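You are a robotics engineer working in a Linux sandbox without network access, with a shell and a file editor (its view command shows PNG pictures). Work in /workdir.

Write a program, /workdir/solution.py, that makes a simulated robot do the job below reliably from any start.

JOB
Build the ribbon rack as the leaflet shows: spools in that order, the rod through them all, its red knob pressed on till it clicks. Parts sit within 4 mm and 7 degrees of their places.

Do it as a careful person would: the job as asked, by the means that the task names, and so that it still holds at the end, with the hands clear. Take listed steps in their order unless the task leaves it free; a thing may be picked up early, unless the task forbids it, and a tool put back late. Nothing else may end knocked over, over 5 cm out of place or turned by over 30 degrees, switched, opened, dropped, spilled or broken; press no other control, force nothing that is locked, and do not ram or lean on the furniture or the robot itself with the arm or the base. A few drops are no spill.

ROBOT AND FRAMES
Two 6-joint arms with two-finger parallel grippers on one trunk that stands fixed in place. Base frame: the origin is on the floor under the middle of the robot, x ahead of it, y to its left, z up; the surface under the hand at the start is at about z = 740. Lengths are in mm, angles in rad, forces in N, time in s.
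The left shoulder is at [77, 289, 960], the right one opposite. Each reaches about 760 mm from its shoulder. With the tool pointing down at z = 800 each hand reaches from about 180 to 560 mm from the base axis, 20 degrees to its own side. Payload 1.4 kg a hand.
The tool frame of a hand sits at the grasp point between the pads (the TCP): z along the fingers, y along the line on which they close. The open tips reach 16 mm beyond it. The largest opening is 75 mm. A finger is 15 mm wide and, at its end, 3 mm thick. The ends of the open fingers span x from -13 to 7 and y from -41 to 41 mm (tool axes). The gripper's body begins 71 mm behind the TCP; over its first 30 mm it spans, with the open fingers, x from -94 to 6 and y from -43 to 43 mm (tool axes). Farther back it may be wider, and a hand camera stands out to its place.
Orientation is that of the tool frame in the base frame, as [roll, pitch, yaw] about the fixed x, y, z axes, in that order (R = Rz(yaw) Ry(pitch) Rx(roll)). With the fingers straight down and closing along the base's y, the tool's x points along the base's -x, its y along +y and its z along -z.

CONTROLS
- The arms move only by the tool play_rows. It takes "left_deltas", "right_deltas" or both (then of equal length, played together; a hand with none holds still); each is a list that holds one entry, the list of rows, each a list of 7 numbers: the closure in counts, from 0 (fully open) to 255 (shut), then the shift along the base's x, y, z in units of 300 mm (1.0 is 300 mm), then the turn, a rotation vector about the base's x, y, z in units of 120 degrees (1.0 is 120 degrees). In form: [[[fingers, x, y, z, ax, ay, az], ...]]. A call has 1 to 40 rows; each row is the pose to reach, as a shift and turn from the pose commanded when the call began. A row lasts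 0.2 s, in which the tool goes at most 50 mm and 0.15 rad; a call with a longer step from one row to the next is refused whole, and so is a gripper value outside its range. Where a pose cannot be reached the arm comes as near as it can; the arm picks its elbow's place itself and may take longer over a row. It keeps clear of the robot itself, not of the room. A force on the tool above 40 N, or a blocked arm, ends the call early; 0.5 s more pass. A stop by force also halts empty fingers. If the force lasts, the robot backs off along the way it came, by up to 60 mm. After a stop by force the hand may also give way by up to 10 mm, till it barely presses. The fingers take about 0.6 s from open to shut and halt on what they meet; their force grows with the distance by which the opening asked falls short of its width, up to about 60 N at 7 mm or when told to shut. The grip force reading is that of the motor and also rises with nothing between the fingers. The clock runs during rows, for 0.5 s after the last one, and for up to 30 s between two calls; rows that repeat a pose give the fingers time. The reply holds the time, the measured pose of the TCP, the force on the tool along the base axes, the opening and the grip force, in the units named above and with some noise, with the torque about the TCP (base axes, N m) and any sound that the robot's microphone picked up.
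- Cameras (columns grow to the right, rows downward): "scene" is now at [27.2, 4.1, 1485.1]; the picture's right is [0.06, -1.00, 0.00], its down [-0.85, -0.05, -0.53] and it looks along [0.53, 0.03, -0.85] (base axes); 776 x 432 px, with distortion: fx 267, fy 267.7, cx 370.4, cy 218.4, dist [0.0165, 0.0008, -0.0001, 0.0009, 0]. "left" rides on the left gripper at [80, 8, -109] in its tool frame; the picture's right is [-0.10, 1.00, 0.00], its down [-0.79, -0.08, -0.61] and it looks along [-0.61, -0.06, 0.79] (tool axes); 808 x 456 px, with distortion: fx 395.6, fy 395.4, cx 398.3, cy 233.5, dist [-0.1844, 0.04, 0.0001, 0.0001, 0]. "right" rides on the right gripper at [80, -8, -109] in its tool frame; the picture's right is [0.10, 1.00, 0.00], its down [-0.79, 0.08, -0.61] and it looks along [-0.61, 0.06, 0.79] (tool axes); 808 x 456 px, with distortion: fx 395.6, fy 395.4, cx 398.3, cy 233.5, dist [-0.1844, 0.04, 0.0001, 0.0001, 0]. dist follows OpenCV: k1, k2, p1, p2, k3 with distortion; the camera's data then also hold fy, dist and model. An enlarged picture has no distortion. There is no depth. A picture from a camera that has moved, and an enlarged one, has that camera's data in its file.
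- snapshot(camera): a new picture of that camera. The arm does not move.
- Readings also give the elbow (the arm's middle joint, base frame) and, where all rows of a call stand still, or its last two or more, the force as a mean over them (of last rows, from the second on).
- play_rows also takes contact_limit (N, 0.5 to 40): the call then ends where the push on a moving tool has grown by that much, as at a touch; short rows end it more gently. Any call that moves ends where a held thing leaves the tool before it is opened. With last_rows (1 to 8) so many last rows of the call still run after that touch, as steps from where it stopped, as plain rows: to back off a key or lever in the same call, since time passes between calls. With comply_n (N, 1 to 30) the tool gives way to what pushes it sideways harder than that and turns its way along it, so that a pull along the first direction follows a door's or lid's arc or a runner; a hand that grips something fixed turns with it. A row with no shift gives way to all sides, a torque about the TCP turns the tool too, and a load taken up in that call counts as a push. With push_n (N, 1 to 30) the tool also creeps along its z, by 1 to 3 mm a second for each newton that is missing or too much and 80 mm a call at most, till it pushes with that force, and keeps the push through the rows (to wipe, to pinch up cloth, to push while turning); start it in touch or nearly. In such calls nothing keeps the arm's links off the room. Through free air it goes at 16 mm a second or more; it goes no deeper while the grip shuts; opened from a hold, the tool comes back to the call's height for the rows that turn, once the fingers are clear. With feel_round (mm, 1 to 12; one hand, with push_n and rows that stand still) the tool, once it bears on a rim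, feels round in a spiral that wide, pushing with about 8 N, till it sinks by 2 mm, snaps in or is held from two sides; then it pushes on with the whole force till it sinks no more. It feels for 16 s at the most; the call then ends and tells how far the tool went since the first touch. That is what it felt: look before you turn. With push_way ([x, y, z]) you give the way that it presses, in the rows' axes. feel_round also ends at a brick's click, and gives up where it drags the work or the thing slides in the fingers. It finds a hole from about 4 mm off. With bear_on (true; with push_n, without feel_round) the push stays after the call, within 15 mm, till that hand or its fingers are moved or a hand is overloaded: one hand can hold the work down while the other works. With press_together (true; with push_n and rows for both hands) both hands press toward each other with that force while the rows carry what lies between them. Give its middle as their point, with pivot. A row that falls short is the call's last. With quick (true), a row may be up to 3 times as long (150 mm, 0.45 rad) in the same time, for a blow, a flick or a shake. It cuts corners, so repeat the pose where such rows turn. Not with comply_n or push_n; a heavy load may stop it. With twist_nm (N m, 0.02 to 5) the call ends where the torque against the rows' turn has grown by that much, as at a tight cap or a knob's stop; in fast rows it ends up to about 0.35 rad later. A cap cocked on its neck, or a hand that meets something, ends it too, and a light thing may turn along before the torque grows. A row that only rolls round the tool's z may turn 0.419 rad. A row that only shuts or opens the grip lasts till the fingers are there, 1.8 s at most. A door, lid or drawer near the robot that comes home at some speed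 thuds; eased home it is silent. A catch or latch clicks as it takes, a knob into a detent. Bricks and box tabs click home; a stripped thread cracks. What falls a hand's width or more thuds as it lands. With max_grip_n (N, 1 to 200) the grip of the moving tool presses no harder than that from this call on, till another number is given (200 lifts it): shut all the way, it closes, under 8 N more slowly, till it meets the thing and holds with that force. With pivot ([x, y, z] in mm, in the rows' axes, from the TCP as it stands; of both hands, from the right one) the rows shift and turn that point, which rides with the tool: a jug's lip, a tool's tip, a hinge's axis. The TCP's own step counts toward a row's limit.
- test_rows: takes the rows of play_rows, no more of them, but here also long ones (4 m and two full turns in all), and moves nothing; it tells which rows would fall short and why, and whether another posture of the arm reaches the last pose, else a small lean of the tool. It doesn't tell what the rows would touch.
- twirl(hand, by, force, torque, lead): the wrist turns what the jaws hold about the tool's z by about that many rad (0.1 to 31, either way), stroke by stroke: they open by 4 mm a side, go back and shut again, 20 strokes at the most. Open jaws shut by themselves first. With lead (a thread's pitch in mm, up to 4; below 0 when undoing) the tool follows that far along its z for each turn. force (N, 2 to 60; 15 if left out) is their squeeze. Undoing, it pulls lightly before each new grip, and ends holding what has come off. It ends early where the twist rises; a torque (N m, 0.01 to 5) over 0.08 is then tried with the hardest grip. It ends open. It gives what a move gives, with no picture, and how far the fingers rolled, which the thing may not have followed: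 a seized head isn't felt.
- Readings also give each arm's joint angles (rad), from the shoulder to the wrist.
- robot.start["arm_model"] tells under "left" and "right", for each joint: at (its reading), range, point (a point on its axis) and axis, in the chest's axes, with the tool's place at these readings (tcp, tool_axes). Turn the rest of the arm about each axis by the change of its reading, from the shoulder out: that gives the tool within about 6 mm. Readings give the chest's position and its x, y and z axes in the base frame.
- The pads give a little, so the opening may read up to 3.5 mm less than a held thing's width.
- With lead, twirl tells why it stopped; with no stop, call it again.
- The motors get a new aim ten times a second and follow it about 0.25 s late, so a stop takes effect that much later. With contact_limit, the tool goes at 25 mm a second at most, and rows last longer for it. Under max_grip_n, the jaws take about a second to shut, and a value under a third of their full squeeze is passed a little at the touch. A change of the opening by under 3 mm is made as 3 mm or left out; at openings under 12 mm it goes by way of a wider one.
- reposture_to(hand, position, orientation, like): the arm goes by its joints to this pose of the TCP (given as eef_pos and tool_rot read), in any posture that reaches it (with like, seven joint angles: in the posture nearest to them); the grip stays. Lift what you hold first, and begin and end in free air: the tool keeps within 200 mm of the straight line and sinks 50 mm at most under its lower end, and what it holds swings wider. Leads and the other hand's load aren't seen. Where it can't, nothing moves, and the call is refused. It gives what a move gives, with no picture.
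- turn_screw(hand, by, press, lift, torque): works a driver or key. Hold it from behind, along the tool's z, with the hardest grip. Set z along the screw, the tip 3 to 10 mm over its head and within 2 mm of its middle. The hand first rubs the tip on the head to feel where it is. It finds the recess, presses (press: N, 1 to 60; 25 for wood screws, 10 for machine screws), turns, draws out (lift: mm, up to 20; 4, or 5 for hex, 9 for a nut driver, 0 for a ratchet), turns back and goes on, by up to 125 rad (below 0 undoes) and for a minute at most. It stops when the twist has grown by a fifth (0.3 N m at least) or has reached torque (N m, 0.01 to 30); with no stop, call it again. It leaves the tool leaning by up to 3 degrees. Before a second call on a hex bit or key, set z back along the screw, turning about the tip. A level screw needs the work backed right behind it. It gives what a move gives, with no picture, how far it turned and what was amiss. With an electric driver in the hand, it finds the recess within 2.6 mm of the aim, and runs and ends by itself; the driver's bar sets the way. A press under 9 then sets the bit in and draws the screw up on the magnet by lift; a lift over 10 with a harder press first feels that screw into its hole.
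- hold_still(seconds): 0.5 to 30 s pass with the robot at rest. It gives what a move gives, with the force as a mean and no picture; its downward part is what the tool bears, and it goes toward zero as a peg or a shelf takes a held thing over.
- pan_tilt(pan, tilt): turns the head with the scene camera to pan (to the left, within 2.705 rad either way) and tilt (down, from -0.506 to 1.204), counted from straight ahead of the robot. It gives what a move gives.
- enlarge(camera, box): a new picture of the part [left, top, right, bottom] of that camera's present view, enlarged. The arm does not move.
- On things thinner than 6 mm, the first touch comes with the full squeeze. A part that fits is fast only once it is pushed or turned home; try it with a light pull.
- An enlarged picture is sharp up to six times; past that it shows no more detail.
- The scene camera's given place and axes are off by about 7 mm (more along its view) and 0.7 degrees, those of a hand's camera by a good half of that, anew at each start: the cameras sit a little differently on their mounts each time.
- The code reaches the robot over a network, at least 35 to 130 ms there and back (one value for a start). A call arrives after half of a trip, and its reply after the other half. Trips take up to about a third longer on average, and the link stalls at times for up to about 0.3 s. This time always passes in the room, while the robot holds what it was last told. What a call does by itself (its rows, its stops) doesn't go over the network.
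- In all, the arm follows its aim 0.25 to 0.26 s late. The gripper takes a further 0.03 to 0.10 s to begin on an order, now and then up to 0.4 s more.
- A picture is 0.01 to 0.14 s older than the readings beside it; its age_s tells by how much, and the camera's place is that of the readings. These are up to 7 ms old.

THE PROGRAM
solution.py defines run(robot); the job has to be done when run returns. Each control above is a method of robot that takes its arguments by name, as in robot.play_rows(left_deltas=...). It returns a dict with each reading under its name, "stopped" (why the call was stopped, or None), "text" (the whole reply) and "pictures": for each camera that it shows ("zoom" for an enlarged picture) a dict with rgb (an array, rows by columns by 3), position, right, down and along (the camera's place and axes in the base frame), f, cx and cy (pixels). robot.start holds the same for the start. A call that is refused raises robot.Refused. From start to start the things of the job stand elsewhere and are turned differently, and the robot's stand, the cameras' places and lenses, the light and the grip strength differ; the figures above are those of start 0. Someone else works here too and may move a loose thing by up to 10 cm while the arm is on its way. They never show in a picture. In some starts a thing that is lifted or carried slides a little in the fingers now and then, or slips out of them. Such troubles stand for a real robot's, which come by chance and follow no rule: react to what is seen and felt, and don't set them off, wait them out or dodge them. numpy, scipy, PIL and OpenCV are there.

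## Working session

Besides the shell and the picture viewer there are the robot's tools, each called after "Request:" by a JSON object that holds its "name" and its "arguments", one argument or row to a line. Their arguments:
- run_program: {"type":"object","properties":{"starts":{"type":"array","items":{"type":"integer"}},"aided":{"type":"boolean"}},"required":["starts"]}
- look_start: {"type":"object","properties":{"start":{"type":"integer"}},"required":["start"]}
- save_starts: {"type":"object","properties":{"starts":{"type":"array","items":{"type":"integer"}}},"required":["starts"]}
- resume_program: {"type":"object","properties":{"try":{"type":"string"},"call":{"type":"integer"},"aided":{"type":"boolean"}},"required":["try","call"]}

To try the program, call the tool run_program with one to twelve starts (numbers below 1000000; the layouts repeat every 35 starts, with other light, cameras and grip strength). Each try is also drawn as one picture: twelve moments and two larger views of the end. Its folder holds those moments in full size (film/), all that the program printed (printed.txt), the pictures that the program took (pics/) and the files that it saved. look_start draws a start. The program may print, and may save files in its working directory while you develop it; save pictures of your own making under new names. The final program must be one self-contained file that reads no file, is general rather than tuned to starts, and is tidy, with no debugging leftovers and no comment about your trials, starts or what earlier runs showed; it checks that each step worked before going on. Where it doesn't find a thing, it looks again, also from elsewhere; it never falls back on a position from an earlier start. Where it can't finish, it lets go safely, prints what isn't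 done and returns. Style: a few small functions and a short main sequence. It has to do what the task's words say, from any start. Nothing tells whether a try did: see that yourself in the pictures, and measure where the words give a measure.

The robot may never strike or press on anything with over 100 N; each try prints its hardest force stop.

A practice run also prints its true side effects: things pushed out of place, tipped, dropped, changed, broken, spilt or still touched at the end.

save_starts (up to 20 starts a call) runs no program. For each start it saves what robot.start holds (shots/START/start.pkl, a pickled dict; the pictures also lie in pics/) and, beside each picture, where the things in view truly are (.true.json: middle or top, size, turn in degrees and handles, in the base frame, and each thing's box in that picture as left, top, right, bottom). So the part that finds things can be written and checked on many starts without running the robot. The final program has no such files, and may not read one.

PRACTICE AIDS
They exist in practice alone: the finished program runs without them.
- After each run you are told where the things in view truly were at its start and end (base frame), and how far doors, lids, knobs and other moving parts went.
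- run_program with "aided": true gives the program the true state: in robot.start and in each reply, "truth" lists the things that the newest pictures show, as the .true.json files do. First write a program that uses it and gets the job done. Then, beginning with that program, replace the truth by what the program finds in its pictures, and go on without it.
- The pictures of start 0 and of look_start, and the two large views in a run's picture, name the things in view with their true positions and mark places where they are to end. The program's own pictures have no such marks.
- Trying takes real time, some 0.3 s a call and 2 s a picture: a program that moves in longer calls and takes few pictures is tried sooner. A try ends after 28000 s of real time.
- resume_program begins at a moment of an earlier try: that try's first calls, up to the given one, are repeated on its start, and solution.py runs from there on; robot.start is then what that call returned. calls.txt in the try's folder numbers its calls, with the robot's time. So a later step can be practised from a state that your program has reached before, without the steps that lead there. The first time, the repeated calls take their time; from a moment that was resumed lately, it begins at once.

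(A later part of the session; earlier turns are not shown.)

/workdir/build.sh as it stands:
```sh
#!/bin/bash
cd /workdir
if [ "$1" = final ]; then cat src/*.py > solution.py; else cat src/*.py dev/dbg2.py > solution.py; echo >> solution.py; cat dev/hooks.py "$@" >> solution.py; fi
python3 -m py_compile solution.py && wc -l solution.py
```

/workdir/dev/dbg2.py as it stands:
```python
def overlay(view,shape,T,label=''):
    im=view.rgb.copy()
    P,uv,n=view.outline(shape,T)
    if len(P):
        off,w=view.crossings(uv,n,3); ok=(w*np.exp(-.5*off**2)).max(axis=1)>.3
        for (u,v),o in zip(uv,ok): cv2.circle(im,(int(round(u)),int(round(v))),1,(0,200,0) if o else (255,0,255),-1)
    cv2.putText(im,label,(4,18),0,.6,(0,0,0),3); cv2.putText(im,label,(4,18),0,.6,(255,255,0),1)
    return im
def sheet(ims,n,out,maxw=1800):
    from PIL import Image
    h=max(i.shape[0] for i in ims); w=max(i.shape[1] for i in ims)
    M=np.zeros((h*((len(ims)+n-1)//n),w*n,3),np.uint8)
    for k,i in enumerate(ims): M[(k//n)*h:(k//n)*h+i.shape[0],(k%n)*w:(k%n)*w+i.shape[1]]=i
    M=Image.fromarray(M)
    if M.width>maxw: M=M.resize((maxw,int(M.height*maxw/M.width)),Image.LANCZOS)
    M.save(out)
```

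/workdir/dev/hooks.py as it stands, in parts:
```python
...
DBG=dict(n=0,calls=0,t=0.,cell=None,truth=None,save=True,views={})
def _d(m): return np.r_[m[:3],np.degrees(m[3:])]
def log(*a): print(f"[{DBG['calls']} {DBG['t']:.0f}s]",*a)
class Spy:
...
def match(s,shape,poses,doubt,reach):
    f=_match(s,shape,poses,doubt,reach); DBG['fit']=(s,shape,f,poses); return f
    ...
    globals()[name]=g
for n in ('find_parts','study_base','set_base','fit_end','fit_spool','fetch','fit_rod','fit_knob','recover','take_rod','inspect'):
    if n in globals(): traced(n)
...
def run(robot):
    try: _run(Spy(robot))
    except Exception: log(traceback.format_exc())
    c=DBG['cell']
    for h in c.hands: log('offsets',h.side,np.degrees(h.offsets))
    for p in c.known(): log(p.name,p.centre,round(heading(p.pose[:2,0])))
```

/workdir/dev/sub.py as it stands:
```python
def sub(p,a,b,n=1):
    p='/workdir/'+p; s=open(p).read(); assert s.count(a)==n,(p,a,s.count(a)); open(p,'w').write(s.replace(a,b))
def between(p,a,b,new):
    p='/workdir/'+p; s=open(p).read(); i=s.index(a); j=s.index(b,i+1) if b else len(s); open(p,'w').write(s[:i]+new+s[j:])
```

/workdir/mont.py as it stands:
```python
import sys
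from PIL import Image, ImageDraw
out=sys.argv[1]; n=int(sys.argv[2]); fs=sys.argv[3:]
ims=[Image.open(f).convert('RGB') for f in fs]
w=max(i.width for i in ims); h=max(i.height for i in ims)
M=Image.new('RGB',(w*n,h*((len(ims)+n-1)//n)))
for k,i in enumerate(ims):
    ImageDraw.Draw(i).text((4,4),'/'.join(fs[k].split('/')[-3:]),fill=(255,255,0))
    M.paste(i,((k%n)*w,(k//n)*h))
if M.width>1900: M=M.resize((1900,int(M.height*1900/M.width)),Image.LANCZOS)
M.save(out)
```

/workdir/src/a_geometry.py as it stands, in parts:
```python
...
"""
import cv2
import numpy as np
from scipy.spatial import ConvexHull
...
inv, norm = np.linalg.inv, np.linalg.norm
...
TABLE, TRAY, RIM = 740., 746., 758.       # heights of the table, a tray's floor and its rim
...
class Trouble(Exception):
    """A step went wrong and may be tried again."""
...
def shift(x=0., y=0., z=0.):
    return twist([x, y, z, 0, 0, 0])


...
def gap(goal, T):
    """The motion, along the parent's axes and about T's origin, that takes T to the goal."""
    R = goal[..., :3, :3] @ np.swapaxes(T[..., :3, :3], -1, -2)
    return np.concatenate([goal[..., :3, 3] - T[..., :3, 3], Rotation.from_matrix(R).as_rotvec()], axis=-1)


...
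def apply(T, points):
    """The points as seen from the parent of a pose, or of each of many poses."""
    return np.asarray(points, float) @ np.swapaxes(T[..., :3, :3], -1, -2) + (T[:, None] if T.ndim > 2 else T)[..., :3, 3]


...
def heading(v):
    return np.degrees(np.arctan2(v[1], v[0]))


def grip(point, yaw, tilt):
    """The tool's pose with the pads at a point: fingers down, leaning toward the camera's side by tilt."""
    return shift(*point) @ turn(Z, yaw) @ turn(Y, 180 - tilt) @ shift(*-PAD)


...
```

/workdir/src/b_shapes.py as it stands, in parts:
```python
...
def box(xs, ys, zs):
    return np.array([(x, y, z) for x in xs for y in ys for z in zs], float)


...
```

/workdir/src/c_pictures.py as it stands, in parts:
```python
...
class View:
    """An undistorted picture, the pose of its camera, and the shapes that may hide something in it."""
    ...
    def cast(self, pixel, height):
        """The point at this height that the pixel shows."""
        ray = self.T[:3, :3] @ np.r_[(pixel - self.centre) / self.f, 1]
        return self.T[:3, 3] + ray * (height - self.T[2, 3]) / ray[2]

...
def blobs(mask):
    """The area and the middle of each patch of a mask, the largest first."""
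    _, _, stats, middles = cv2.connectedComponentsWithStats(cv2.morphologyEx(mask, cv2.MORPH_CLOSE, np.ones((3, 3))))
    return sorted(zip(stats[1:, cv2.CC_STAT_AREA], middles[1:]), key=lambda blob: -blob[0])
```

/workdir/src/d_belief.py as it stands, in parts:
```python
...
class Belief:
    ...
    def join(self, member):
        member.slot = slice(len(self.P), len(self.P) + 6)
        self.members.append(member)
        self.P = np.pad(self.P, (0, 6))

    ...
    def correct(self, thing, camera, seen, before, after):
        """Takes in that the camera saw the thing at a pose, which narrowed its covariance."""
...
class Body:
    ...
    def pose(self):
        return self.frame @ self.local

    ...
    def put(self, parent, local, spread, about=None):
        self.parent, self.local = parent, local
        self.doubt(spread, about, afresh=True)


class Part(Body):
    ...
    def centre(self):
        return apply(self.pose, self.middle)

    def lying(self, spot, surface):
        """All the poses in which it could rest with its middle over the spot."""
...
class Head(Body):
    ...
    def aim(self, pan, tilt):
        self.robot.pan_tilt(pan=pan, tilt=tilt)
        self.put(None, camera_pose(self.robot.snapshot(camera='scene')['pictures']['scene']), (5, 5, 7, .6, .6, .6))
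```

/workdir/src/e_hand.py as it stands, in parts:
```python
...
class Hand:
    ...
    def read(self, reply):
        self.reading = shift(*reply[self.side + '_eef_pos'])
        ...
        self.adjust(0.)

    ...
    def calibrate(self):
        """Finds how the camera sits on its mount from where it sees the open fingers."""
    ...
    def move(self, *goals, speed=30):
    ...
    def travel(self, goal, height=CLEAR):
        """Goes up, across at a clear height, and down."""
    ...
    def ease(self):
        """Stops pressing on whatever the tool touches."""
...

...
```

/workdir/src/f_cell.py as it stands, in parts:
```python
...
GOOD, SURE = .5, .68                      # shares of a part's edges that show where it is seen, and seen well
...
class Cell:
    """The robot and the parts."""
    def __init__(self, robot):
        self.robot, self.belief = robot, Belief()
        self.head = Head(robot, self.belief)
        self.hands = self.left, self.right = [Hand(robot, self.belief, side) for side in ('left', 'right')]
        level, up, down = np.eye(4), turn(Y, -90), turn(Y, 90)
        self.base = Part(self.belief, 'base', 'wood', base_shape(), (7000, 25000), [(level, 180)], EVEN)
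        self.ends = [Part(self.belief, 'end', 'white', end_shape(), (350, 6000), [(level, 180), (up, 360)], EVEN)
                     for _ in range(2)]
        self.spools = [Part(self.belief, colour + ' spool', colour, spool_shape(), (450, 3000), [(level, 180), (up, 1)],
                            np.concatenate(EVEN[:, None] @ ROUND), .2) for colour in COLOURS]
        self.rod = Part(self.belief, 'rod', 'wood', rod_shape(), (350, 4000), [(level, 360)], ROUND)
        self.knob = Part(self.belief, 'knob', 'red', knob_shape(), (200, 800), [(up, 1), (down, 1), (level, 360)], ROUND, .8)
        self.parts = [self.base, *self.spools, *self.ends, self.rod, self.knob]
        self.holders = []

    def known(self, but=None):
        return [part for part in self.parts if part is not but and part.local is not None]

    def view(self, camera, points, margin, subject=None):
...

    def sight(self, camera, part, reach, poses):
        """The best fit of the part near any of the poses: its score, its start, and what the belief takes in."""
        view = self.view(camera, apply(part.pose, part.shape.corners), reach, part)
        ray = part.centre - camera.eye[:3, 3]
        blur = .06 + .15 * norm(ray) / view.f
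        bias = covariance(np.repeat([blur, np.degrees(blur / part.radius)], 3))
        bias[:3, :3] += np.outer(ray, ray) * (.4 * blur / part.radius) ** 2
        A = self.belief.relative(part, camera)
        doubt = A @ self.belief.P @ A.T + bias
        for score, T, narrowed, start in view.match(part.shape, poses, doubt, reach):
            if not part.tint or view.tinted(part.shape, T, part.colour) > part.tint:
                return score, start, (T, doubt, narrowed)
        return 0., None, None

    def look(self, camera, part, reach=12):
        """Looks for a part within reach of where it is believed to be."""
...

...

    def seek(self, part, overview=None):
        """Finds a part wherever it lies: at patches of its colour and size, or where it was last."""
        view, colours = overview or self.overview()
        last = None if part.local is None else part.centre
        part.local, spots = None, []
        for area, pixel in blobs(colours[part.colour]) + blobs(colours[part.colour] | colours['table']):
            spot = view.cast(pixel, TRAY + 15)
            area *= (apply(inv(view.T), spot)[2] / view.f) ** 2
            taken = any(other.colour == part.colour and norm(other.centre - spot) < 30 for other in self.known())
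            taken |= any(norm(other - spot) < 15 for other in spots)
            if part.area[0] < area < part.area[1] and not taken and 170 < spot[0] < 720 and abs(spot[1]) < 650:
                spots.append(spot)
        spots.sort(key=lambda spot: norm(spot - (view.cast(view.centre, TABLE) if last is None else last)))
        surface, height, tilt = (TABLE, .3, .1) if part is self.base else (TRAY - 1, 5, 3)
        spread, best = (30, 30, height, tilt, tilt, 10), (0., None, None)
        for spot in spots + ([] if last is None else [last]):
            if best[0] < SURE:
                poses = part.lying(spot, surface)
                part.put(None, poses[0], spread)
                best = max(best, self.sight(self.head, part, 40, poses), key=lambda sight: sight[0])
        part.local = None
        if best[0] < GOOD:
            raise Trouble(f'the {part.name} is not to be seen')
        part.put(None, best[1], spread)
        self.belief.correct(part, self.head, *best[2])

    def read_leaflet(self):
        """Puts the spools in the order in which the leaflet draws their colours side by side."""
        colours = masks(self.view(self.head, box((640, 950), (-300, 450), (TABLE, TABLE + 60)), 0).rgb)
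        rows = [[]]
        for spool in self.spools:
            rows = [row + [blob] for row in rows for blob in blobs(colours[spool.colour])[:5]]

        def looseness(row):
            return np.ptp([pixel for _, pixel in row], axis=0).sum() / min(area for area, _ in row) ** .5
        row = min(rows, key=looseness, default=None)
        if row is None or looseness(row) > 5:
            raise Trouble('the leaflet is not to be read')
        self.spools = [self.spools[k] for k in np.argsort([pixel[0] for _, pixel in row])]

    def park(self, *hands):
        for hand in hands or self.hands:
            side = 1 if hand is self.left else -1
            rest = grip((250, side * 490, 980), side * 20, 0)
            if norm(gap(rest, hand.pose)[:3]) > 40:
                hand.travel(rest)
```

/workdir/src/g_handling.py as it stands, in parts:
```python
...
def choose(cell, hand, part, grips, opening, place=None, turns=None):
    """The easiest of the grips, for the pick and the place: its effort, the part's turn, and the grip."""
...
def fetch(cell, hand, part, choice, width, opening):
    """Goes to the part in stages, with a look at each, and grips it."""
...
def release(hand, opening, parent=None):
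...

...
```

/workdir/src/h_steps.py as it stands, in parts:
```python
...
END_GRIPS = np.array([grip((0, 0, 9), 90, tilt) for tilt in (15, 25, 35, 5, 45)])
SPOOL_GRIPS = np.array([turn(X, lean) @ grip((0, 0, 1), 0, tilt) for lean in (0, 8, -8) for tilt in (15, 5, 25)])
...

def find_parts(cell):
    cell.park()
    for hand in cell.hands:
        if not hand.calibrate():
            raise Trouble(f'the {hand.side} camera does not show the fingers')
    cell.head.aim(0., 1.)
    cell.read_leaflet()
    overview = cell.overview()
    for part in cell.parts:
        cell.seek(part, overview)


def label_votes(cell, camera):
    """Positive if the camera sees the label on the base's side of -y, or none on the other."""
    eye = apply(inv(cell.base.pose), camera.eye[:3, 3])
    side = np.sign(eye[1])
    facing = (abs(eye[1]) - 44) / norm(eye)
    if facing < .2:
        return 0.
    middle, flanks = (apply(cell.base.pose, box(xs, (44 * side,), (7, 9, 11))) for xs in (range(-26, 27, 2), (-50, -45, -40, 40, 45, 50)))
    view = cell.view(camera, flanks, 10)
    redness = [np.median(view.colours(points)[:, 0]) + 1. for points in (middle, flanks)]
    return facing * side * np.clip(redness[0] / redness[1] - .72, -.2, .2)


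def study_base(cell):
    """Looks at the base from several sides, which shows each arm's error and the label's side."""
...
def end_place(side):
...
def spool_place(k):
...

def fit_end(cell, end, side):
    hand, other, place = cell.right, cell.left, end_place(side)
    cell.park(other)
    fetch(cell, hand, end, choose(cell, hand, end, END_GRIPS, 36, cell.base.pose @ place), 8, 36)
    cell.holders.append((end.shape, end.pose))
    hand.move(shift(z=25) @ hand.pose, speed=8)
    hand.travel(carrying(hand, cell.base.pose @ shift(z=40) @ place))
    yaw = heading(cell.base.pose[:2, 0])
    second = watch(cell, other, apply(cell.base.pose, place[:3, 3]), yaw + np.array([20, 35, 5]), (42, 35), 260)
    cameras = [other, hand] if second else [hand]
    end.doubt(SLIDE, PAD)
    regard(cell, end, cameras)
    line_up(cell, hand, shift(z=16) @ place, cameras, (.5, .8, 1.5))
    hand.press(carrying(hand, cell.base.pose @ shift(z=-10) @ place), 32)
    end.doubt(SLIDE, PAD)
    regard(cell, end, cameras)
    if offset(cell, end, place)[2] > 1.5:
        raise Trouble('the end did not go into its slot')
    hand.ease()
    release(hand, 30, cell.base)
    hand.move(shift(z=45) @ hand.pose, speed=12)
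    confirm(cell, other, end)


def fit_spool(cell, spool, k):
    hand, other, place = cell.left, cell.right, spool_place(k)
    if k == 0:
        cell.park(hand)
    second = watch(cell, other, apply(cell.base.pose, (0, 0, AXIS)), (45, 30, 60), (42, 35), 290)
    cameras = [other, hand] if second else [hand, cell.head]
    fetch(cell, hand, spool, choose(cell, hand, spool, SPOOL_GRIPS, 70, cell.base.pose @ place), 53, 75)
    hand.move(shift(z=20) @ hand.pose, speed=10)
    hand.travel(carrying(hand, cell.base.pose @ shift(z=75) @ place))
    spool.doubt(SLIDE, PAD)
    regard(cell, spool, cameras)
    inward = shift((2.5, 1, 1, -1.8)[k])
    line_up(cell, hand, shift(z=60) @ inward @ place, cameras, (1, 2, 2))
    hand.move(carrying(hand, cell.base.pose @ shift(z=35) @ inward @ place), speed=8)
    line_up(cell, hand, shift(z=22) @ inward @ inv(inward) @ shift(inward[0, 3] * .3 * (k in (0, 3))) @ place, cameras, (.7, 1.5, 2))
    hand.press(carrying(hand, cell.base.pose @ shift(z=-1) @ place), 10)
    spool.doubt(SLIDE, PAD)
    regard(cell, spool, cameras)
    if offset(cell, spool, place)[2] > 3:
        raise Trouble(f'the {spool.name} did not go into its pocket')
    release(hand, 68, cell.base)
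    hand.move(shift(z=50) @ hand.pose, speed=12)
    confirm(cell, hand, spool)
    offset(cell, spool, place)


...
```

Request:
{"name": "run_program", "arguments": {
  "starts": [0]
}}

```text
start 0: the program ran to its end; ended at 289 s after 263 calls; force stops 0; side effects: none; picture: runs/018_start0/film.png
truly, at the start (base frame, mm): ribbon rack base middle [451.0, -31.0, 759.0], turned -150.0 degrees; red ribbon spool middle [429.0, 216.0, 773.0], turned -6.0 degrees; yellow ribbon spool middle [310.0, 329.0, 773.0], turned -6.0 degrees; teal ribbon spool middle [439.0, 315.0, 773.0], turned -6.0 degrees; purple ribbon spool middle [300.0, 230.0, 773.0], turned -6.0 degrees; white rack end middle [464.0, -261.0, 781.0], turned -104.0 degrees; white rack end middle [450.0, -319.0, 781.0], turned -104.0 degrees; wooden ribbon rod middle [315.0, -281.0, 760.0], turned -100.0 degrees; red end knob middle [388.0, -366.0, 754.0], turned -104.0 degrees; ribbon rod tray middle [384.0, -298.0, 748.0], turned -104.0 degrees; ribbon spool tray middle [369.0, 273.0, 749.0], turned -96.0 degrees; roller handle middle [590.0, -261.0, 765.0], turned -90.0 degrees; iron type holder middle [590.0, 240.0, 750.0], turned -90.0 degrees
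truly, at the end (base frame, mm): ribbon rack base middle [425.0, -39.0, 759.0], turned -90.0 degrees; red ribbon spool middle [425.0, 4.0, 787.0], turned -180.0 degrees; yellow ribbon spool middle [425.0, -24.0, 788.0], turned 1.0 degrees; teal ribbon spool middle [439.0, 315.0, 774.0], turned -6.0 degrees; purple ribbon spool middle [299.0, 230.0, 774.0], turned -6.0 degrees; white rack end middle [425.0, -98.0, 781.0], turned -90.0 degrees; white rack end middle [425.0, 20.0, 781.0], turned -90.0 degrees; wooden ribbon rod middle [315.0, -281.0, 760.0], turned -97.0 degrees; red end knob middle [388.0, -366.0, 754.0], turned -104.0 degrees; ribbon rod tray middle [384.0, -298.0, 748.0], turned -104.0 degrees; ribbon spool tray middle [369.0, 273.0, 749.0], turned -96.0 degrees; roller handle middle [590.0, -261.0, 765.0], turned -90.0 degrees; iron type holder middle [590.0, 240.0, 750.0], turned -90.0 degrees; ribbon rack leaflet middle [812.0, 2.0, 873.0], turned -83.0 degrees
 ok 0.85 0.00 [-0.1  0.5 -1.2  0.3  0.1 -0. ]
[247 276s]  look 123 left base ok 0.75 0.75 [ 0.8  1.5 -0.8  0.1  0.   0.2]
[248 276s]  look 124 left yellow spool ok 0.64 0.64 [ 0.  -0.  -0.2 -0.   0.  -0.1]
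[248 276s]   = offset ('yellow spool', array([ 0.8, -1.3, -0. ,  0.1, -0.1, -0.3]))
[249 278s]   = offset ('yellow spool', array([ 0.5, -0.1,  1.7,  0.1, -0.2,  0.1]))
[250 279s]   = offset ('yellow spool', array([-0.2, -0.8,  0.1,  0. , -0.1,  0.1]))
[251 279s]  look 125 right base ok 0.71 0.71 [-0.1 -0.1  0.  -0.   0.  -0. ]
[252 279s]  look 126 right yellow spool ok 0.81 0.81 [ 0.4 -0.  -0.4  0.2 -0.   0. ]
[253 279s]  look 127 left base ok 0.82 0.82 [ 0.3  0.7 -0.2  0.1 -0.   0.1]
[254 279s]  look 128 left yellow spool ok 0.65 0.65 [ 0.  -0.  -0.1 -0.   0.  -0.1]
[254 279s]   = offset ('yellow spool', array([ 0.4, -0.9,  0.2,  0.1, -0.1,  0. ]))
[255 283s]    call {'contact_limit': 10} F [[0.8, -0.9, 1.6]]
[256 283s]  look 129 right base ok 0.71 0.71 [-0.1 -0.1  0.  -0.   0.  -0. ]
[257 283s]  look 130 right yellow spool ok 0.78 0.09 [ 0.2  0.5 -0.4  0.4 -0.   0.3]
[258 283s]  look 131 left base ok 0.86 0.50 [ 0.3  0.3  0.2 -0.   0.   0. ]
[259 283s]  look 132 left yellow spool FAIL 0.63 -0.59 [ 0.   0.2 -0.  -0.2 -0.  -0.4]
[259 283s]   = offset ('yellow spool', array([-0.6,  0.4, -0.7,  0. ,  0.3,  0.4]))
[263 289s]  look 133 left yellow spool FAIL 0.70 0.10 [-0.1  0.1  0.7 -0.1 -0.  -0.5]
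[263 289s] Traceback (most recent call last):
  File "solution.py", line 1186, in run
    try: _run(Spy(robot))
         ~~~~^^^^^^^^^^^^
  File "solution.py", line 1098, in run
    fit_spool(cell, spool, k)
    ~~~~~~~~~^^^^^^^^^^^^^^^^
  File "solution.py", line 1156, in g
    r=f(*a,**k)
  File "solution.py", line 1048, in fit_spool
    confirm(cell, hand, spool)
    ~~~~~~~^^^^^^^^^^^^^^^^^^^
  File "solution.py", line 811, in confirm
    raise Trouble(f'the {part.name} is not where it was expected')
<run_path>.Trouble: the yellow spool is not where it was expected

[263 289s] offsets left [ 0.5  0.4  0.1  0.1  0.9 -0.1]
[263 289s] offsets right [-0.2  0.   1.   0.7  1.7  2.5]
[263 289s] base [422.4 -40.1 758.3] -90
[263 289s] red spool [422.    2.4 786.1] -91
[263 289s] yellow spool [422.9 -25.4 785.6] -90
[263 289s] teal spool [440.8 315.6 767.6] 84
[263 289s] purple spool [300.1 230.1 767.6] 84
[263 289s] end [422.3 -98.5 779. ] -90
[263 289s] end [421.   18.1 779.6] -89
[263 289s] rod [ 312.3 -283.   758.5] -103
[263 289s] knob [ 384.8 -367.1  751.4] -36
```

```bash
cd /workdir; python3 - <<'E'
exec(open('dev/sub.py').read())
sub('src/f_cell.py',"if not part.tint or view.tinted(part.shape, T, part.colour) > part.tint:","if part.parent or not part.tint or view.tinted(part.shape, T, part.colour) > part.tint:")
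sub('dev/hooks.py',"""def log(*a): print(f"[{DBG['calls']} {DBG['t']:.0f}s]",*a)""","""_LOG=open('log.txt','w',buffering=1)
def log(*a): print(f"[{DBG['calls']} {DBG['t']:.0f}s]",*a,file=_LOG)
_tinted=View.tinted
def tinted(s,shape,T,c):
    r=_tinted(s,shape,T,c); log('     tint',c,round(r,2)); return r
View.tinted=tinted""")
sub('dev/hooks.py',"""    except Exception: log(traceback.format_exc())""","""    except Exception as e: log(traceback.format_exc()); print('CRASH',DBG['calls'],repr(e),[f.name for f in traceback.extract_tb(e.__traceback__) if f.name!='g'])""")
E
./build.sh
```

```text
1195 solution.py
```

Request:
{"name": "run_program", "arguments": {
  "starts": [0]
}}

```text
start 0: the program ran to its end; ended at 69 s after 58 calls; force stops 0; side effects: none; picture: runs/019_start0/film.png
truly, at the start (base frame, mm): ribbon rack base middle [451.0, -31.0, 759.0], turned -150.0 degrees; red ribbon spool middle [429.0, 216.0, 773.0], turned -6.0 degrees; yellow ribbon spool middle [310.0, 329.0, 773.0], turned -6.0 degrees; teal ribbon spool middle [439.0, 315.0, 773.0], turned -6.0 degrees; purple ribbon spool middle [300.0, 230.0, 773.0], turned -6.0 degrees; white rack end middle [464.0, -261.0, 781.0], turned -104.0 degrees; white rack end middle [450.0, -319.0, 781.0], turned -104.0 degrees; wooden ribbon rod middle [315.0, -281.0, 760.0], turned -100.0 degrees; red end knob middle [388.0, -366.0, 754.0], turned -104.0 degrees; ribbon rod tray middle [384.0, -298.0, 748.0], turned -104.0 degrees; ribbon spool tray middle [369.0, 273.0, 749.0], turned -96.0 degrees; roller handle middle [590.0, -261.0, 765.0], turned -90.0 degrees; iron type holder middle [590.0, 240.0, 750.0], turned -90.0 degrees
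truly, at the end (base frame, mm): ribbon rack base middle [498.0, -91.0, 759.0], turned -152.0 degrees; red ribbon spool middle [429.0, 216.0, 773.0], turned -6.0 degrees; yellow ribbon spool middle [310.0, 329.0, 773.0], turned -6.0 degrees; teal ribbon spool middle [439.0, 315.0, 773.0], turned -6.0 degrees; purple ribbon spool middle [300.0, 230.0, 773.0], turned -6.0 degrees; white rack end middle [464.0, -261.0, 781.0], turned -104.0 degrees; white rack end middle [450.0, -319.0, 781.0], turned -104.0 degrees; wooden ribbon rod middle [315.0, -281.0, 760.0], turned -100.0 degrees; red end knob middle [388.0, -366.0, 754.0], turned -104.0 degrees; ribbon rod tray middle [384.0, -298.0, 748.0], turned -104.0 degrees; roller handle middle [590.0, -261.0, 765.0], turned -90.0 degrees; iron type holder middle [590.0, 240.0, 750.0], turned -90.0 degrees; ribbon spool tray middle [369.0, 273.0, 749.0], turned -96.0 degrees; ribbon rack leaflet middle [812.0, 2.0, 873.0], turned -83.0 degrees
CRASH 58 Trouble('the base is not where it was expected') ['run', 'run', 'set_base', 'fetch', 'confirm']
```

```bash
cd /workdir; python3 - <<'E'
exec(open('dev/sub.py').read())
sub('src/a_geometry.py','import cv2\n','import copy\n\nimport cv2\n')
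sub('src/f_cell.py','''        return [part for part in self.parts if part is not but and part.local is not None]
''','''        return [part for part in self.parts if part.local is not None and (but is None or but not in (part, part.parent))]

    def outfit(self, part):
        """The part's shape, hidden where other parts sit on it."""
        shape = copy.copy(part.shape)
        shape.solids = shape.solids + [planes @ inv(other.local) for other in self.parts if other.parent is part
                                       for planes in other.shape.solids]
        return shape
''')
sub('src/f_cell.py','view.match(part.shape, poses, doubt, reach)','view.match(self.outfit(part), poses, doubt, reach)')
between('src/f_cell.py','    def seek(','    def read_leaflet','''    def spots(self, part, overview):
        """Where the overview has patches of the part's colour and size."""
        view, colours = overview
        taken, spots = [other.centre for other in self.known(part) if other.colour == part.colour], []
        for area, pixel in blobs(colours[part.colour]) + blobs(colours[part.colour] | colours['table']):
            spot = view.cast(pixel, TRAY + 15)
            area *= (apply(inv(view.T), spot)[2] / view.f) ** 2
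            if part.area[0] < area < part.area[1] and 170 < spot[0] < 720 and abs(spot[1]) < 650:
                if all(norm((other - spot)[:2]) > 22 for other in taken + spots):
                    spots.append(spot)
        return spots

    def seek(self, part, overview):
        """Finds a loose part wherever it lies, and tells whether it did."""
        spots, last = self.spots(part, overview), None if part.local is None else part.pose
        near = np.array([400, 0, TABLE]) if last is None else part.centre
        spots = sorted(spots, key=lambda spot: norm(spot - near)) + [near]
        surface, height, tilt = (TABLE, .3, .1) if part is self.base else (TRAY - 1, 5, 3)
        spread, best = (30, 30, height, tilt, tilt, 10), (0., None, None)
        for spot in spots:
            if best[0] < SURE:
                poses = part.lying(spot, surface)
                part.put(None, poses[0], spread)
                best = max(best, self.sight(self.head, part, 40, poses), key=lambda sight: sight[0])
        if best[0] < GOOD:
            part.put(None, last, spread) if last is not None else setattr(part, 'local', None)
            return False
        part.put(None, best[1], spread)
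        self.belief.correct(part, self.head, *best[2])
        if last is not None:
            part.local = min(part.local @ part.turns, key=lambda pose: norm(gap(pose, last)[3:]))
        return True

    def survey(self):
        """Finds the base and all loose parts anew; for what is missing, once more with the hands elsewhere."""
        missing = [part for part in self.parts if part.parent is None]
        for rest in ((250, 490, 980), (130, 560, 900)):
            self.park(*self.hands, rest=rest)
            overview = self.overview()
            for part in missing:
                if part in self.ends:
                    part.local = None
            missing = [part for part in missing if not self.seek(part, overview)]
            if not missing:
                return
        raise Trouble(f'the {missing[0].name} is not to be seen')

''')
between('src/f_cell.py','    def park(',None,'''    def park(self, *hands, rest=(250, 490, 980)):
        for hand in hands:
            side = 1 if hand is self.left else -1
            goal = grip(np.multiply(rest, (1, side, 1)), side * 20, 0)
            if norm(gap(goal, hand.pose)[:3]) > 40:
                hand.travel(goal)


''')
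sub('src/f_cell.py',"(7000, 25000)","(4000, 25000)")
between('src/h_steps.py','def find_parts','def label_votes','''def get_ready(cell):
    cell.park(*cell.hands)
    for hand in cell.hands:
        if not hand.calibrate():
            raise Trouble(f'the {hand.side} camera does not show the fingers')
    cell.head.aim(0., 1.)
    cell.read_leaflet()


''')
sub('src/h_steps.py','''    cell.park()
    cell.seek(cell.base)
''','')
sub('src/h_steps.py','''def fit_end(cell, end, side):
    hand, other, place = cell.right, cell.left, end_place(side)
    cell.park(other)
    fetch(cell, hand, end, choose(cell, hand, end, END_GRIPS, 36, cell.base.pose @ place), 8, 36)
    cell.holders.append((end.shape, end.pose))
    hand.move(shift(z=25) @ hand.pose, speed=8)
''','''def fit_end(cell, side):
    hand, other, place = cell.right, cell.left, end_place(side)
    cell.park(other)
    end = hand.load or max((end for end in cell.ends if end.parent is None), key=lambda end: end.centre[1])
    if not hand.load:
        fetch(cell, hand, end, choose(cell, hand, end, END_GRIPS, 36, cell.base.pose @ place), 8, 36)
        cell.holders.append((end.shape, end.pose))
        hand.move(shift(z=25) @ hand.pose, speed=8)
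''')
sub('src/h_steps.py','''def fit_spool(cell, spool, k):
    hand, other, place = cell.left, cell.right, spool_place(k)
''','''def fit_spool(cell, k):
    hand, other, spool, place = cell.left, cell.right, cell.spools[k], spool_place(k)
''')
sub('src/h_steps.py','''    fetch(cell, hand, spool, choose(cell, hand, spool, SPOOL_GRIPS, 70, cell.base.pose @ place), 53, 75)
    hand.move(shift(z=20) @ hand.pose, speed=10)
''','''    if not hand.load:
        fetch(cell, hand, spool, choose(cell, hand, spool, SPOOL_GRIPS, 70, cell.base.pose @ place), 53, 75)
        hand.move(shift(z=20) @ hand.pose, speed=10)
''')
sub('src/h_steps.py',"shift(z=22) @ inward @ inv(inward) @ shift(inward[0, 3] * .3 * (k in (0, 3))) @ place","shift((.6, 0, 0, -.6)[k], 0, 22) @ place")
sub('dev/hooks.py',"'find_parts',","'get_ready',")
E
cat > src/z_main.py <<'E'
# ---------------------------------------------------------------- the job

def recover(cell):
    """Gets the hands clear and finds everything anew."""
    for hand in cell.hands:
        hand.ease()
        if hand.load and hand.opening < 4:
            release(hand, 40)
    for hand in sorted(cell.hands, key=lambda hand: -hand.pose[2, 3]):
        cell.park(hand)
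    cell.survey()


def attempt(cell, step, *arguments):
    for k in range(4):
        try:
            if k:
                recover(cell)
            step(cell, *arguments)
            return True
        except (Trouble, cell.robot.Refused) as trouble:
            print(f'Trouble: {trouble}.')
    return False


def run(robot):
    cell = Cell(robot)
    steps = [('read the leaflet', get_ready), ('find the parts', Cell.survey), ('find the label', study_base),
             ('set the base', set_base), ('first end', fit_end, 1), ('second end', fit_end, -1),
             *[(f'spool {k + 1}', fit_spool, k) for k in range(4)], ('rod', fit_rod)]
    for k, (_, *step) in enumerate(steps):
        if not attempt(cell, *step):
            print('Not done: ' + ', '.join(name for name, *_ in steps[k:]) + '.')
            return
E
python3 - <<'E'
exec(open('/workdir/dev/sub.py').read())
sub('dev/hooks.py',"_tinted=View.tinted","""_print=print
def print(*a,**k):
    if 'file' in k: return _print(*a,**k)
    _print(f"[{DBG['calls']}]",*a); log('PRINT',*a)
_tinted=View.tinted""")
E
./build.sh
```

```text
1251 solution.py
```

Request:
{"name": "run_program", "arguments": {
  "starts": [0]
}}

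```text
start 0: the program ran to its end; ended at 476 s after 421 calls; force stops 0; side effects: none; picture: runs/020_start0/film.png
truly, at the start (base frame, mm): ribbon rack base middle [451.0, -31.0, 759.0], turned -150.0 degrees; red ribbon spool middle [429.0, 216.0, 773.0], turned -6.0 degrees; yellow ribbon spool middle [310.0, 329.0, 773.0], turned -6.0 degrees; teal ribbon spool middle [439.0, 315.0, 773.0], turned -6.0 degrees; purple ribbon spool middle [300.0, 230.0, 773.0], turned -6.0 degrees; white rack end middle [464.0, -261.0, 781.0], turned -104.0 degrees; white rack end middle [450.0, -319.0, 781.0], turned -104.0 degrees; wooden ribbon rod middle [315.0, -281.0, 760.0], turned -100.0 degrees; red end knob middle [388.0, -366.0, 754.0], turned -104.0 degrees; ribbon rod tray middle [384.0, -298.0, 748.0], turned -104.0 degrees; ribbon spool tray middle [369.0, 273.0, 749.0], turned -96.0 degrees; roller handle middle [590.0, -261.0, 765.0], turned -90.0 degrees; iron type holder middle [590.0, 240.0, 750.0], turned -90.0 degrees
truly, at the end (base frame, mm): ribbon rack base middle [425.0, -40.0, 759.0], turned -90.0 degrees; red ribbon spool middle [425.0, 3.0, 788.0], turned -168.0 degrees; yellow ribbon spool middle [425.0, -26.0, 788.0], turned 4.0 degrees; teal ribbon spool middle [425.0, -54.0, 788.0], turned 156.0 degrees; purple ribbon spool middle [425.0, -82.0, 788.0], turned 170.0 degrees; white rack end middle [426.0, -99.0, 781.0], turned -90.0 degrees; white rack end middle [425.0, 19.0, 781.0], turned -90.0 degrees; wooden ribbon rod middle [204.0, -469.0, 747.0], turned 56.0 degrees; red end knob middle [388.0, -366.0, 754.0], turned -104.0 degrees; ribbon spool tray middle [369.0, 273.0, 749.0], turned -96.0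 degrees; ribbon rod tray middle [383.0, -298.0, 748.0], turned -104.0 degrees
[387] Trouble: the rod is not where it was expected.
[399] Trouble: the rod is not where it was expected.
[410] Trouble: the rod is not where it was expected.
[421] Trouble: the rod is not where it was expected.
[421] Not done: rod.
```

```bash
cd /workdir; sed -n '/>> fit_rod/,$p' runs/020_start0/log.txt | grep -v tint | head -50 | cut -c1-260; grep -c . runs/020_start0/log.txt; grep 'FAIL\|SHORT\|STOP' runs/020_start0/log.txt | head -20 | cut -c1-200; grep tint runs/020_start0/log.txt | awk '{printf "%s %s, ",$4,$5}'
```

```text
[363 394s] >> fit_rod
[363 394s] >> take_rod
[364 400s]   = choose ('right', 0.44, 'z', array([ 1.,  5., -9.]), 'yaw', 76)
[364 400s] >> fetch right rod  10 36
[368 406s]  look 190 right rod ok 0.83 0.52 [-5.8  1.7 -0.1 -0.2  0.3 -0.6]
[370 407s]  look 191 right rod ok 0.70 0.16 [-0.9 -2.5  1.6  0.  -0.  -0. ]
[372 409s]  look 192 right rod ok 0.62 0.61 [-0.5 -0.9  1.1 -0.2  0.  -0.1]
[374 410s]  look 193 right rod ok 0.62 0.62 [ 0.2 -0.3  0.4 -0.   0.   0. ]
[376 413s]    grip right 8.8
[379 418s]  look 194 right rod ok 0.60 0.55 [-1.1 -2.1  0.9  0.1 -0.  -0.5]
[379 418s] >> fetch left rod  22 45
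[383 426s]  look 195 left rod ok 0.67 0.18 [ 2.2  2.2 -7.1  0.3  0.5  0.2]
[385 428s]  look 196 left rod ok 0.64 -0.06 [-0.7  0.2  1.6 -0.4 -0.2 -0.2]
[387 430s]  look 197 left rod FAIL 0.47 0.12 [ 1.4  1.2  0.3 -0.1  0.4  0.1]
[387 430s] PRINT Trouble: the rod is not where it was expected.
[387 430s] >> recover
[388 432s]    call {'contact_limit': 40} F [[0.0, 0.1, 0.1]]
[389 433s]    call {'contact_limit': 40} F [[1.3, 1.0, 0.7]]
[393 443s]  look 198 head base ok 0.66 0.66 [24.5 -4.4  0.3  0.1  0.1  7.4]
[394 443s]  look 199 head base ok 0.70 0.70 [ 0.  -0.2  0.4 -0.   0.1  7.5]
[395 443s]  look 200 head knob ok 0.74 0.64 [ 4.7 -5.2 -3.6  0.6  0.4 -0. ]
[395 443s] >> fit_rod
[395 443s] >> take_rod
[395 443s]   = choose ('right', 6.66, 'z', array([ -1.,  -2., -10.]), 'yaw', -12)
[395 443s] >> fetch right rod  10 36
[396 448s]    SOUND heard thud
[399 451s]  look 201 right rod FAIL -0.10 -0.12 [-18.7 -19.5   5.4   0.   -0.6  -2.4]
[399 451s] PRINT Trouble: the rod is not where it was expected.
[399 451s] >> recover
[400 453s]    call {'contact_limit': 40} F [[-0.3, -1.2, 0.0]]
[401 454s]    call {'contact_limit': 40} F [[-0.5, 1.0, -0.6]]
[404 456s]  look 202 head base ok 0.66 0.66 [24.1 -4.9  0.4  0.   0.1  3.4]
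[405 456s]  look 203 head base ok 0.70 0.70 [-0.2  0.   0.3 -0.   0.1 -4.8]
[406 456s]  look 204 head knob ok 0.76 0.65 [ 4.5 -5.1 -3.3  0.6  0.5 -0. ]
[406 456s] >> fit_rod
[406 456s] >> take_rod
[406 456s]   = choose ('right', 7.42, 'z', array([ -1.,  -2., -10.]), 'yaw', -13)
[406 456s] >> fetch right rod  10 36
[410 463s]  look 205 right rod FAIL -0.05 -0.05 [ 33.7 -25.8   8.7   0.   -0.1  -0.4]
[410 463s] PRINT Trouble: the rod is not where it was expected.
[410 463s] >> recover
[411 464s]    call {'contact_limit': 40} F [[-0.6, -0.2, -1.1]]
[412 466s]    call {'contact_limit': 40} F [[1.0, 0.0, 0.8]]
[415 468s]  look 206 head base ok 0.66 0.66 [24.2 -5.1  0.3  0.   0.1  3.4]
[416 468s]  look 207 head base ok 0.70 0.70 [-0.1  0.   0.3 -0.   0.1 -4.8]
[417 468s]  look 208 head knob ok 0.75 0.65 [ 4.7 -5.3 -3.5  0.8  0.5  0. ]
[417 468s] >> fit_rod
[417 468s] >> take_rod
[417 468s]   = choose ('right', 7.01, 'z', array([ -1.,  -2., -10.]), 'yaw', -13)
[417 468s] >> fetch right rod  10 36
486
[10 9s]  look 2 head red spool FAIL 0.40 0.34 [-20.4  36.2  -0.1 -11.   -5.2   7.6]
[12 9s]  look 4 head yellow spool FAIL 0.38 0.34 [-36.6  28.4  -2.6  -9.7  -4.3   5.9]
[13 9s]  look 5 head yellow spool FAIL 0.19 0.18 [ 6.4 21.   1.1 -0.6 -5.4 -2.6]
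[15 9s]  look 7 head teal spool FAIL 0.42 0.32 [-24.3  36.5  -0.7 -11.2  -5.2   7.6]
[16 9s]  look 8 head teal spool FAIL 0.18 0.17 [ 6.3 21.9 -0.1 -0.7 -3.6  7.8]
[18 9s]  look 10 head purple spool FAIL 0.38 0.33 [-25.   38.    1.2 -10.   -4.9   8.1]
[19 9s]  look 11 head purple spool FAIL 0.19 0.19 [ 5.8 23.5  1.1 -0.5 -5.2 -2.1]
[21 9s]  look 13 head end FAIL 0.30 0.29 [-14.4   6.9   1.1  -1.2   2.5  14. ]
[22 9s]  look 14 head end FAIL 0.19 0.18 [ 39.9 -36.5   4.1  -0.5  -9.1   2.2]
[23 9s]  look 15 head end FAIL 0.23 0.23 [-19.   10.9  -0.7  -6.6  -4.1   7.6]
[24 9s]  look 16 head end FAIL 0.44 0.40 [-43.5  -7.5  -2.7  -5.8   1.1  -1.2]
[26 9s]  look 18 head end FAIL 0.29 0.27 [-12.5 -19.3   3.4  -3.5   0.7  -5.6]
[27 9s]  look 19 head end FAIL 0.19 0.18 [ 41.5 -45.1  -2.9   0.2  -8.4   2.1]
[28 9s]  look 20 head end FAIL 0.22 0.20 [ 3.9 19.9 -1.2 -0.8 -3.7  1.6]
[29 9s]  look 21 head end FAIL 0.37 0.32 [-20.2 -12.3  -1.5  -7.    1.2  -0.1]
[31 9s]  look 23 head rod FAIL 0.20 0.18 [38.8  9.7  0.1  0.4 -2.8  1.6]
[32 9s]  look 24 head rod FAIL 0.16 0.13 [-54.3   4.5  -0.6   0.    0.8   1. ]
[34 9s]  look 26 head knob FAIL 0.48 0.46 [32.1  9.6  0.5 -0.  -0.   0. ]
[35 9s]  look 27 head knob FAIL 0.50 0.50 [-15.1   1.4  -1.2  -0.6   1.3  -0.8]
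[36 9s]  look 28 head knob FAIL 0.57 0.51 [-14.9   2.2  -0.6  -0.    0.1   0.3]
red 0.0, red 0.0, red 0.0, red 0.0, red 0.0, red 0.0, red 0.58, yellow 0.0, yellow 0.0, yellow 0.0, yellow 0.0, yellow 0.0, yellow 0.1, yellow 0.0, yellow 0.0, yellow 0.0, yellow 0.0, yellow 0.0, yellow 0.0, yellow 0.45, teal 0.0, teal 0.0, teal 0.0, teal 0.0, teal 0.0, teal 0.0, teal 0.0, teal 0.0, teal 0.0, teal 0.0, teal 0.0, teal 0.0, teal 0.46, purple 0.0, purple 0.0, purple 0.0, purple 0.0, purple 0.0, purple 0.0, purple 0.0, purple 0.0, purple 0.0, purple 0.0, purple 0.0, purple 0.0, purple 0.5, red 0.0, red 0.0, red 0.0, red 0.0, red 0.0, red 0.0, red 0.0, red 0.0, red 0.0, red 0.0, red 0.0, red 0.0, red 0.0, red 0.0, red 0.0, red 0.0, red 0.0, red 0.0, red 0.0, red 0.0, red 0.0, red 0.0, red 0.0, red 0.0, red 0.0, red 0.0, red 0.0, red 0.0, red 0.0, red 0.0, red 0.0, red 0.0, red 0.0, red 0.0, red 0.0, red 0.0, red 0.0, red 0.0, red 0.0, red 0.0, red 0.0, red 0.0, red 0.0, red 0.0, red 0.0, red 0.0, red 0.0, red 0.0, red 0.0, red 0.0, red 0.0, red 0.0, red 0.0, red 0.0, red 1.0, red 0.41, red 0.4, red 0.4, red 0.4, red 0.39, yellow 0.37, yellow 0.36, yellow 0.36, yellow 0.35, yellow 0.36, teal 0.38, teal 0.36, teal 0.33, purple 0.39, purple 0.38, purple 0.32, red 1.0, red 0.99, red 0.99, 
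```

```bash
cd /workdir; L=runs/020_start0/looks; python3 mont.py /tmp/a.png 2 $L/192.jpg $L/194.jpg $L/195.jpg $L/197.jpg $L/188.jpg $L/186.jpg; sed -n '/fit_spool 3/,/fit_rod/p' runs/020_start0/log.txt | grep -v tint | tail -22 | cut -c1-150
```

```text
[344 380s]  look 177 right base ok 0.73 0.73 [-0.1 -0.1  0.   0.  -0.   0. ]
[345 380s]  look 178 right purple spool ok 0.77 0.77 [ 0.3  0.4  0.1 -0.1  0.   0.2]
[346 380s]  look 179 left base ok 0.73 0.73 [-0.2  0.   0.1  0.   0.  -0. ]
[347 380s]  look 180 left purple spool ok 0.66 0.66 [-0.   0.2  0.  -0.1 -0.  -0.1]
[347 380s]   = offset ('purple spool', array([-0.7,  0.4,  0.3,  0.2, -0. , -0.2]))
[348 383s]   = offset ('purple spool', array([ 1.1,  1.4,  0.2, -0.2, -0. ,  0.2]))
[349 384s]   = offset ('purple spool', array([-0.6, -0.7, -2.2, -0.3,  0.2,  0.2]))
[350 385s]   = offset ('purple spool', array([ 0.5, -0.6, -0.7, -0.2,  0. ,  0.1]))
[351 385s]  look 181 right base ok 0.71 0.71 [-0.1 -0.   0.   0.  -0.   0. ]
[352 385s]  look 182 right purple spool ok 0.76 0.76 [ 0.3  0.6 -0.   0.   0.   0.2]
[353 385s]  look 183 left base ok 0.74 0.74 [-0.6 -0.4  0.4 -0.   0.1 -0. ]
[354 385s]  look 184 left purple spool ok 0.65 0.65 [-0.   0.1  0.  -0.  -0.  -0.1]
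[354 385s]   = offset ('purple spool', array([-0.4,  0.1, -1.1, -0.1,  0.1,  0.2]))
[355 389s]    call {'contact_limit': 10} F [[-1.3, 1.2, 0.2]]
[356 389s]  look 185 right base ok 0.77 0.77 [-0.1 -0.   0.   0.  -0.   0. ]
[357 389s]  look 186 right purple spool ok 0.80 0.09 [ 0.1  0.3  0.5 -0.5 -0.  -0. ]
[358 389s]  look 187 left base ok 0.81 0.75 [-0.  -0.2 -0.  -0.  -0.  -0. ]
[359 389s]  look 188 left purple spool ok 0.64 -0.03 [ 0.   0.8 -0.1  0.9  0.1 -0.1]
[359 389s]   = offset ('purple spool', array([-1.1,  0.6,  2.1, -0. ,  0.3, -0.2]))
[363 394s]  look 189 left purple spool ok 0.70 0.30 [ 0.3  0.9 -2.5  0.2  0.1  0.1]
[363 394s]   = offset ('purple spool', array([-1.2,  1.1,  0.9, -0. ,  0.4, -0.1]))
[363 394s] >> fit_rod
```

View /tmp/a.png

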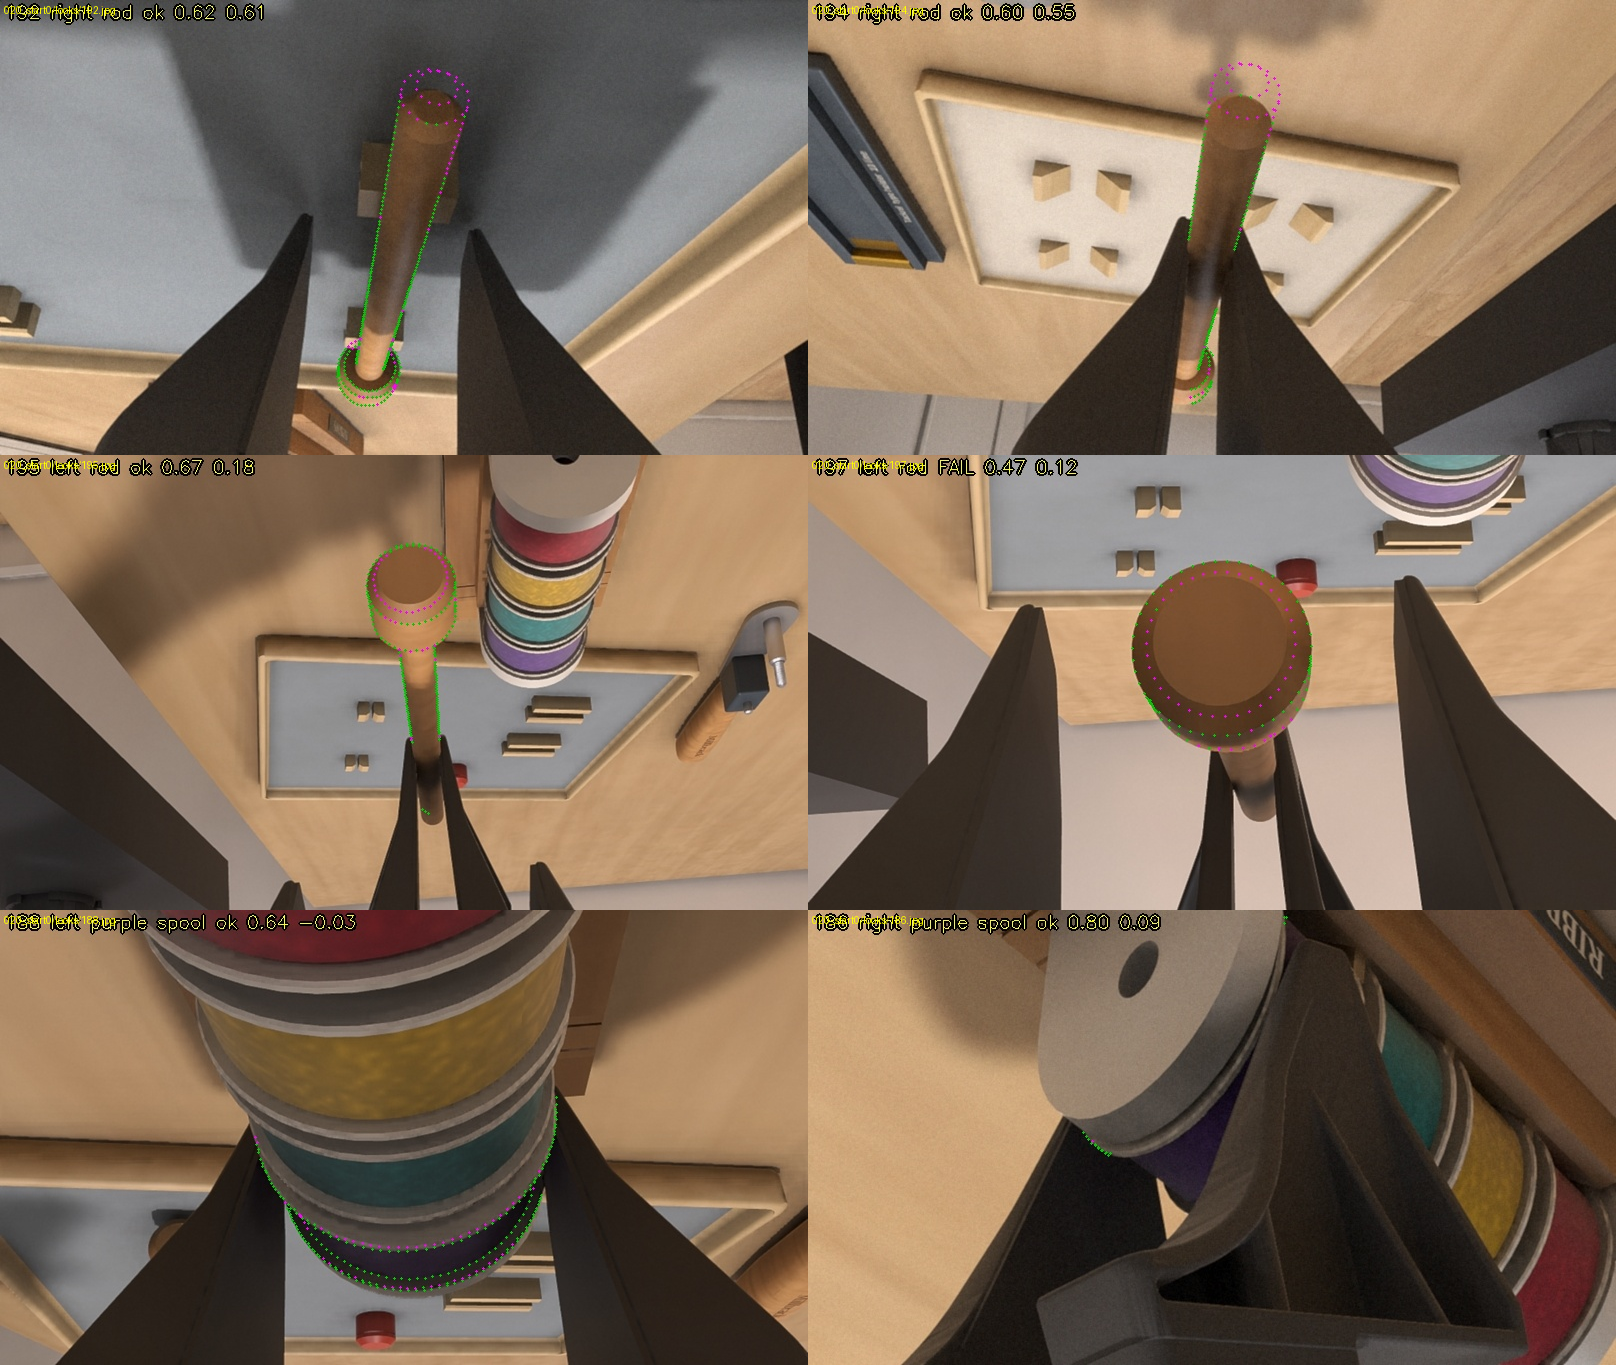

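```bash
cd /workdir; cat > /tmp/t.py <<'E'
def run(robot):
    c=Cell(Spy(robot)); L,R=c.hands
    get_ready(c); c.survey(); study_base(c)
    out={}
    for nm,x in (('mid',-79),('tip',-8),('head',-148)):
        p=apply(c.rod.pose,(x,0,0)); yaw=heading(c.rod.pose[:2,0])+90
        R.travel(grip(p,yaw,10)@shift(0,0,-70 if nm=='mid' else -25)@shift(0 if nm=='mid' else -25))
        c.look(R,c.rod,25)
        v=c.view(R,apply(c.rod.pose,box((x-12,x+12),(0,),(0,))) if nm!='mid' else apply(c.rod.pose,c.rod.shape.corners),3,c.rod)
        out[nm]=(v.rgb,v.T,v.f,v.centre,c.rod.pose)
        cv2.imwrite(nm+'.png',overlay(v,c.rod.shape,c.rod.pose)[...,::-1])
    pickle.dump(out,open('rod.pkl','wb'))
E
./build.sh /tmp/t.py
```

```text
1263 solution.py
```

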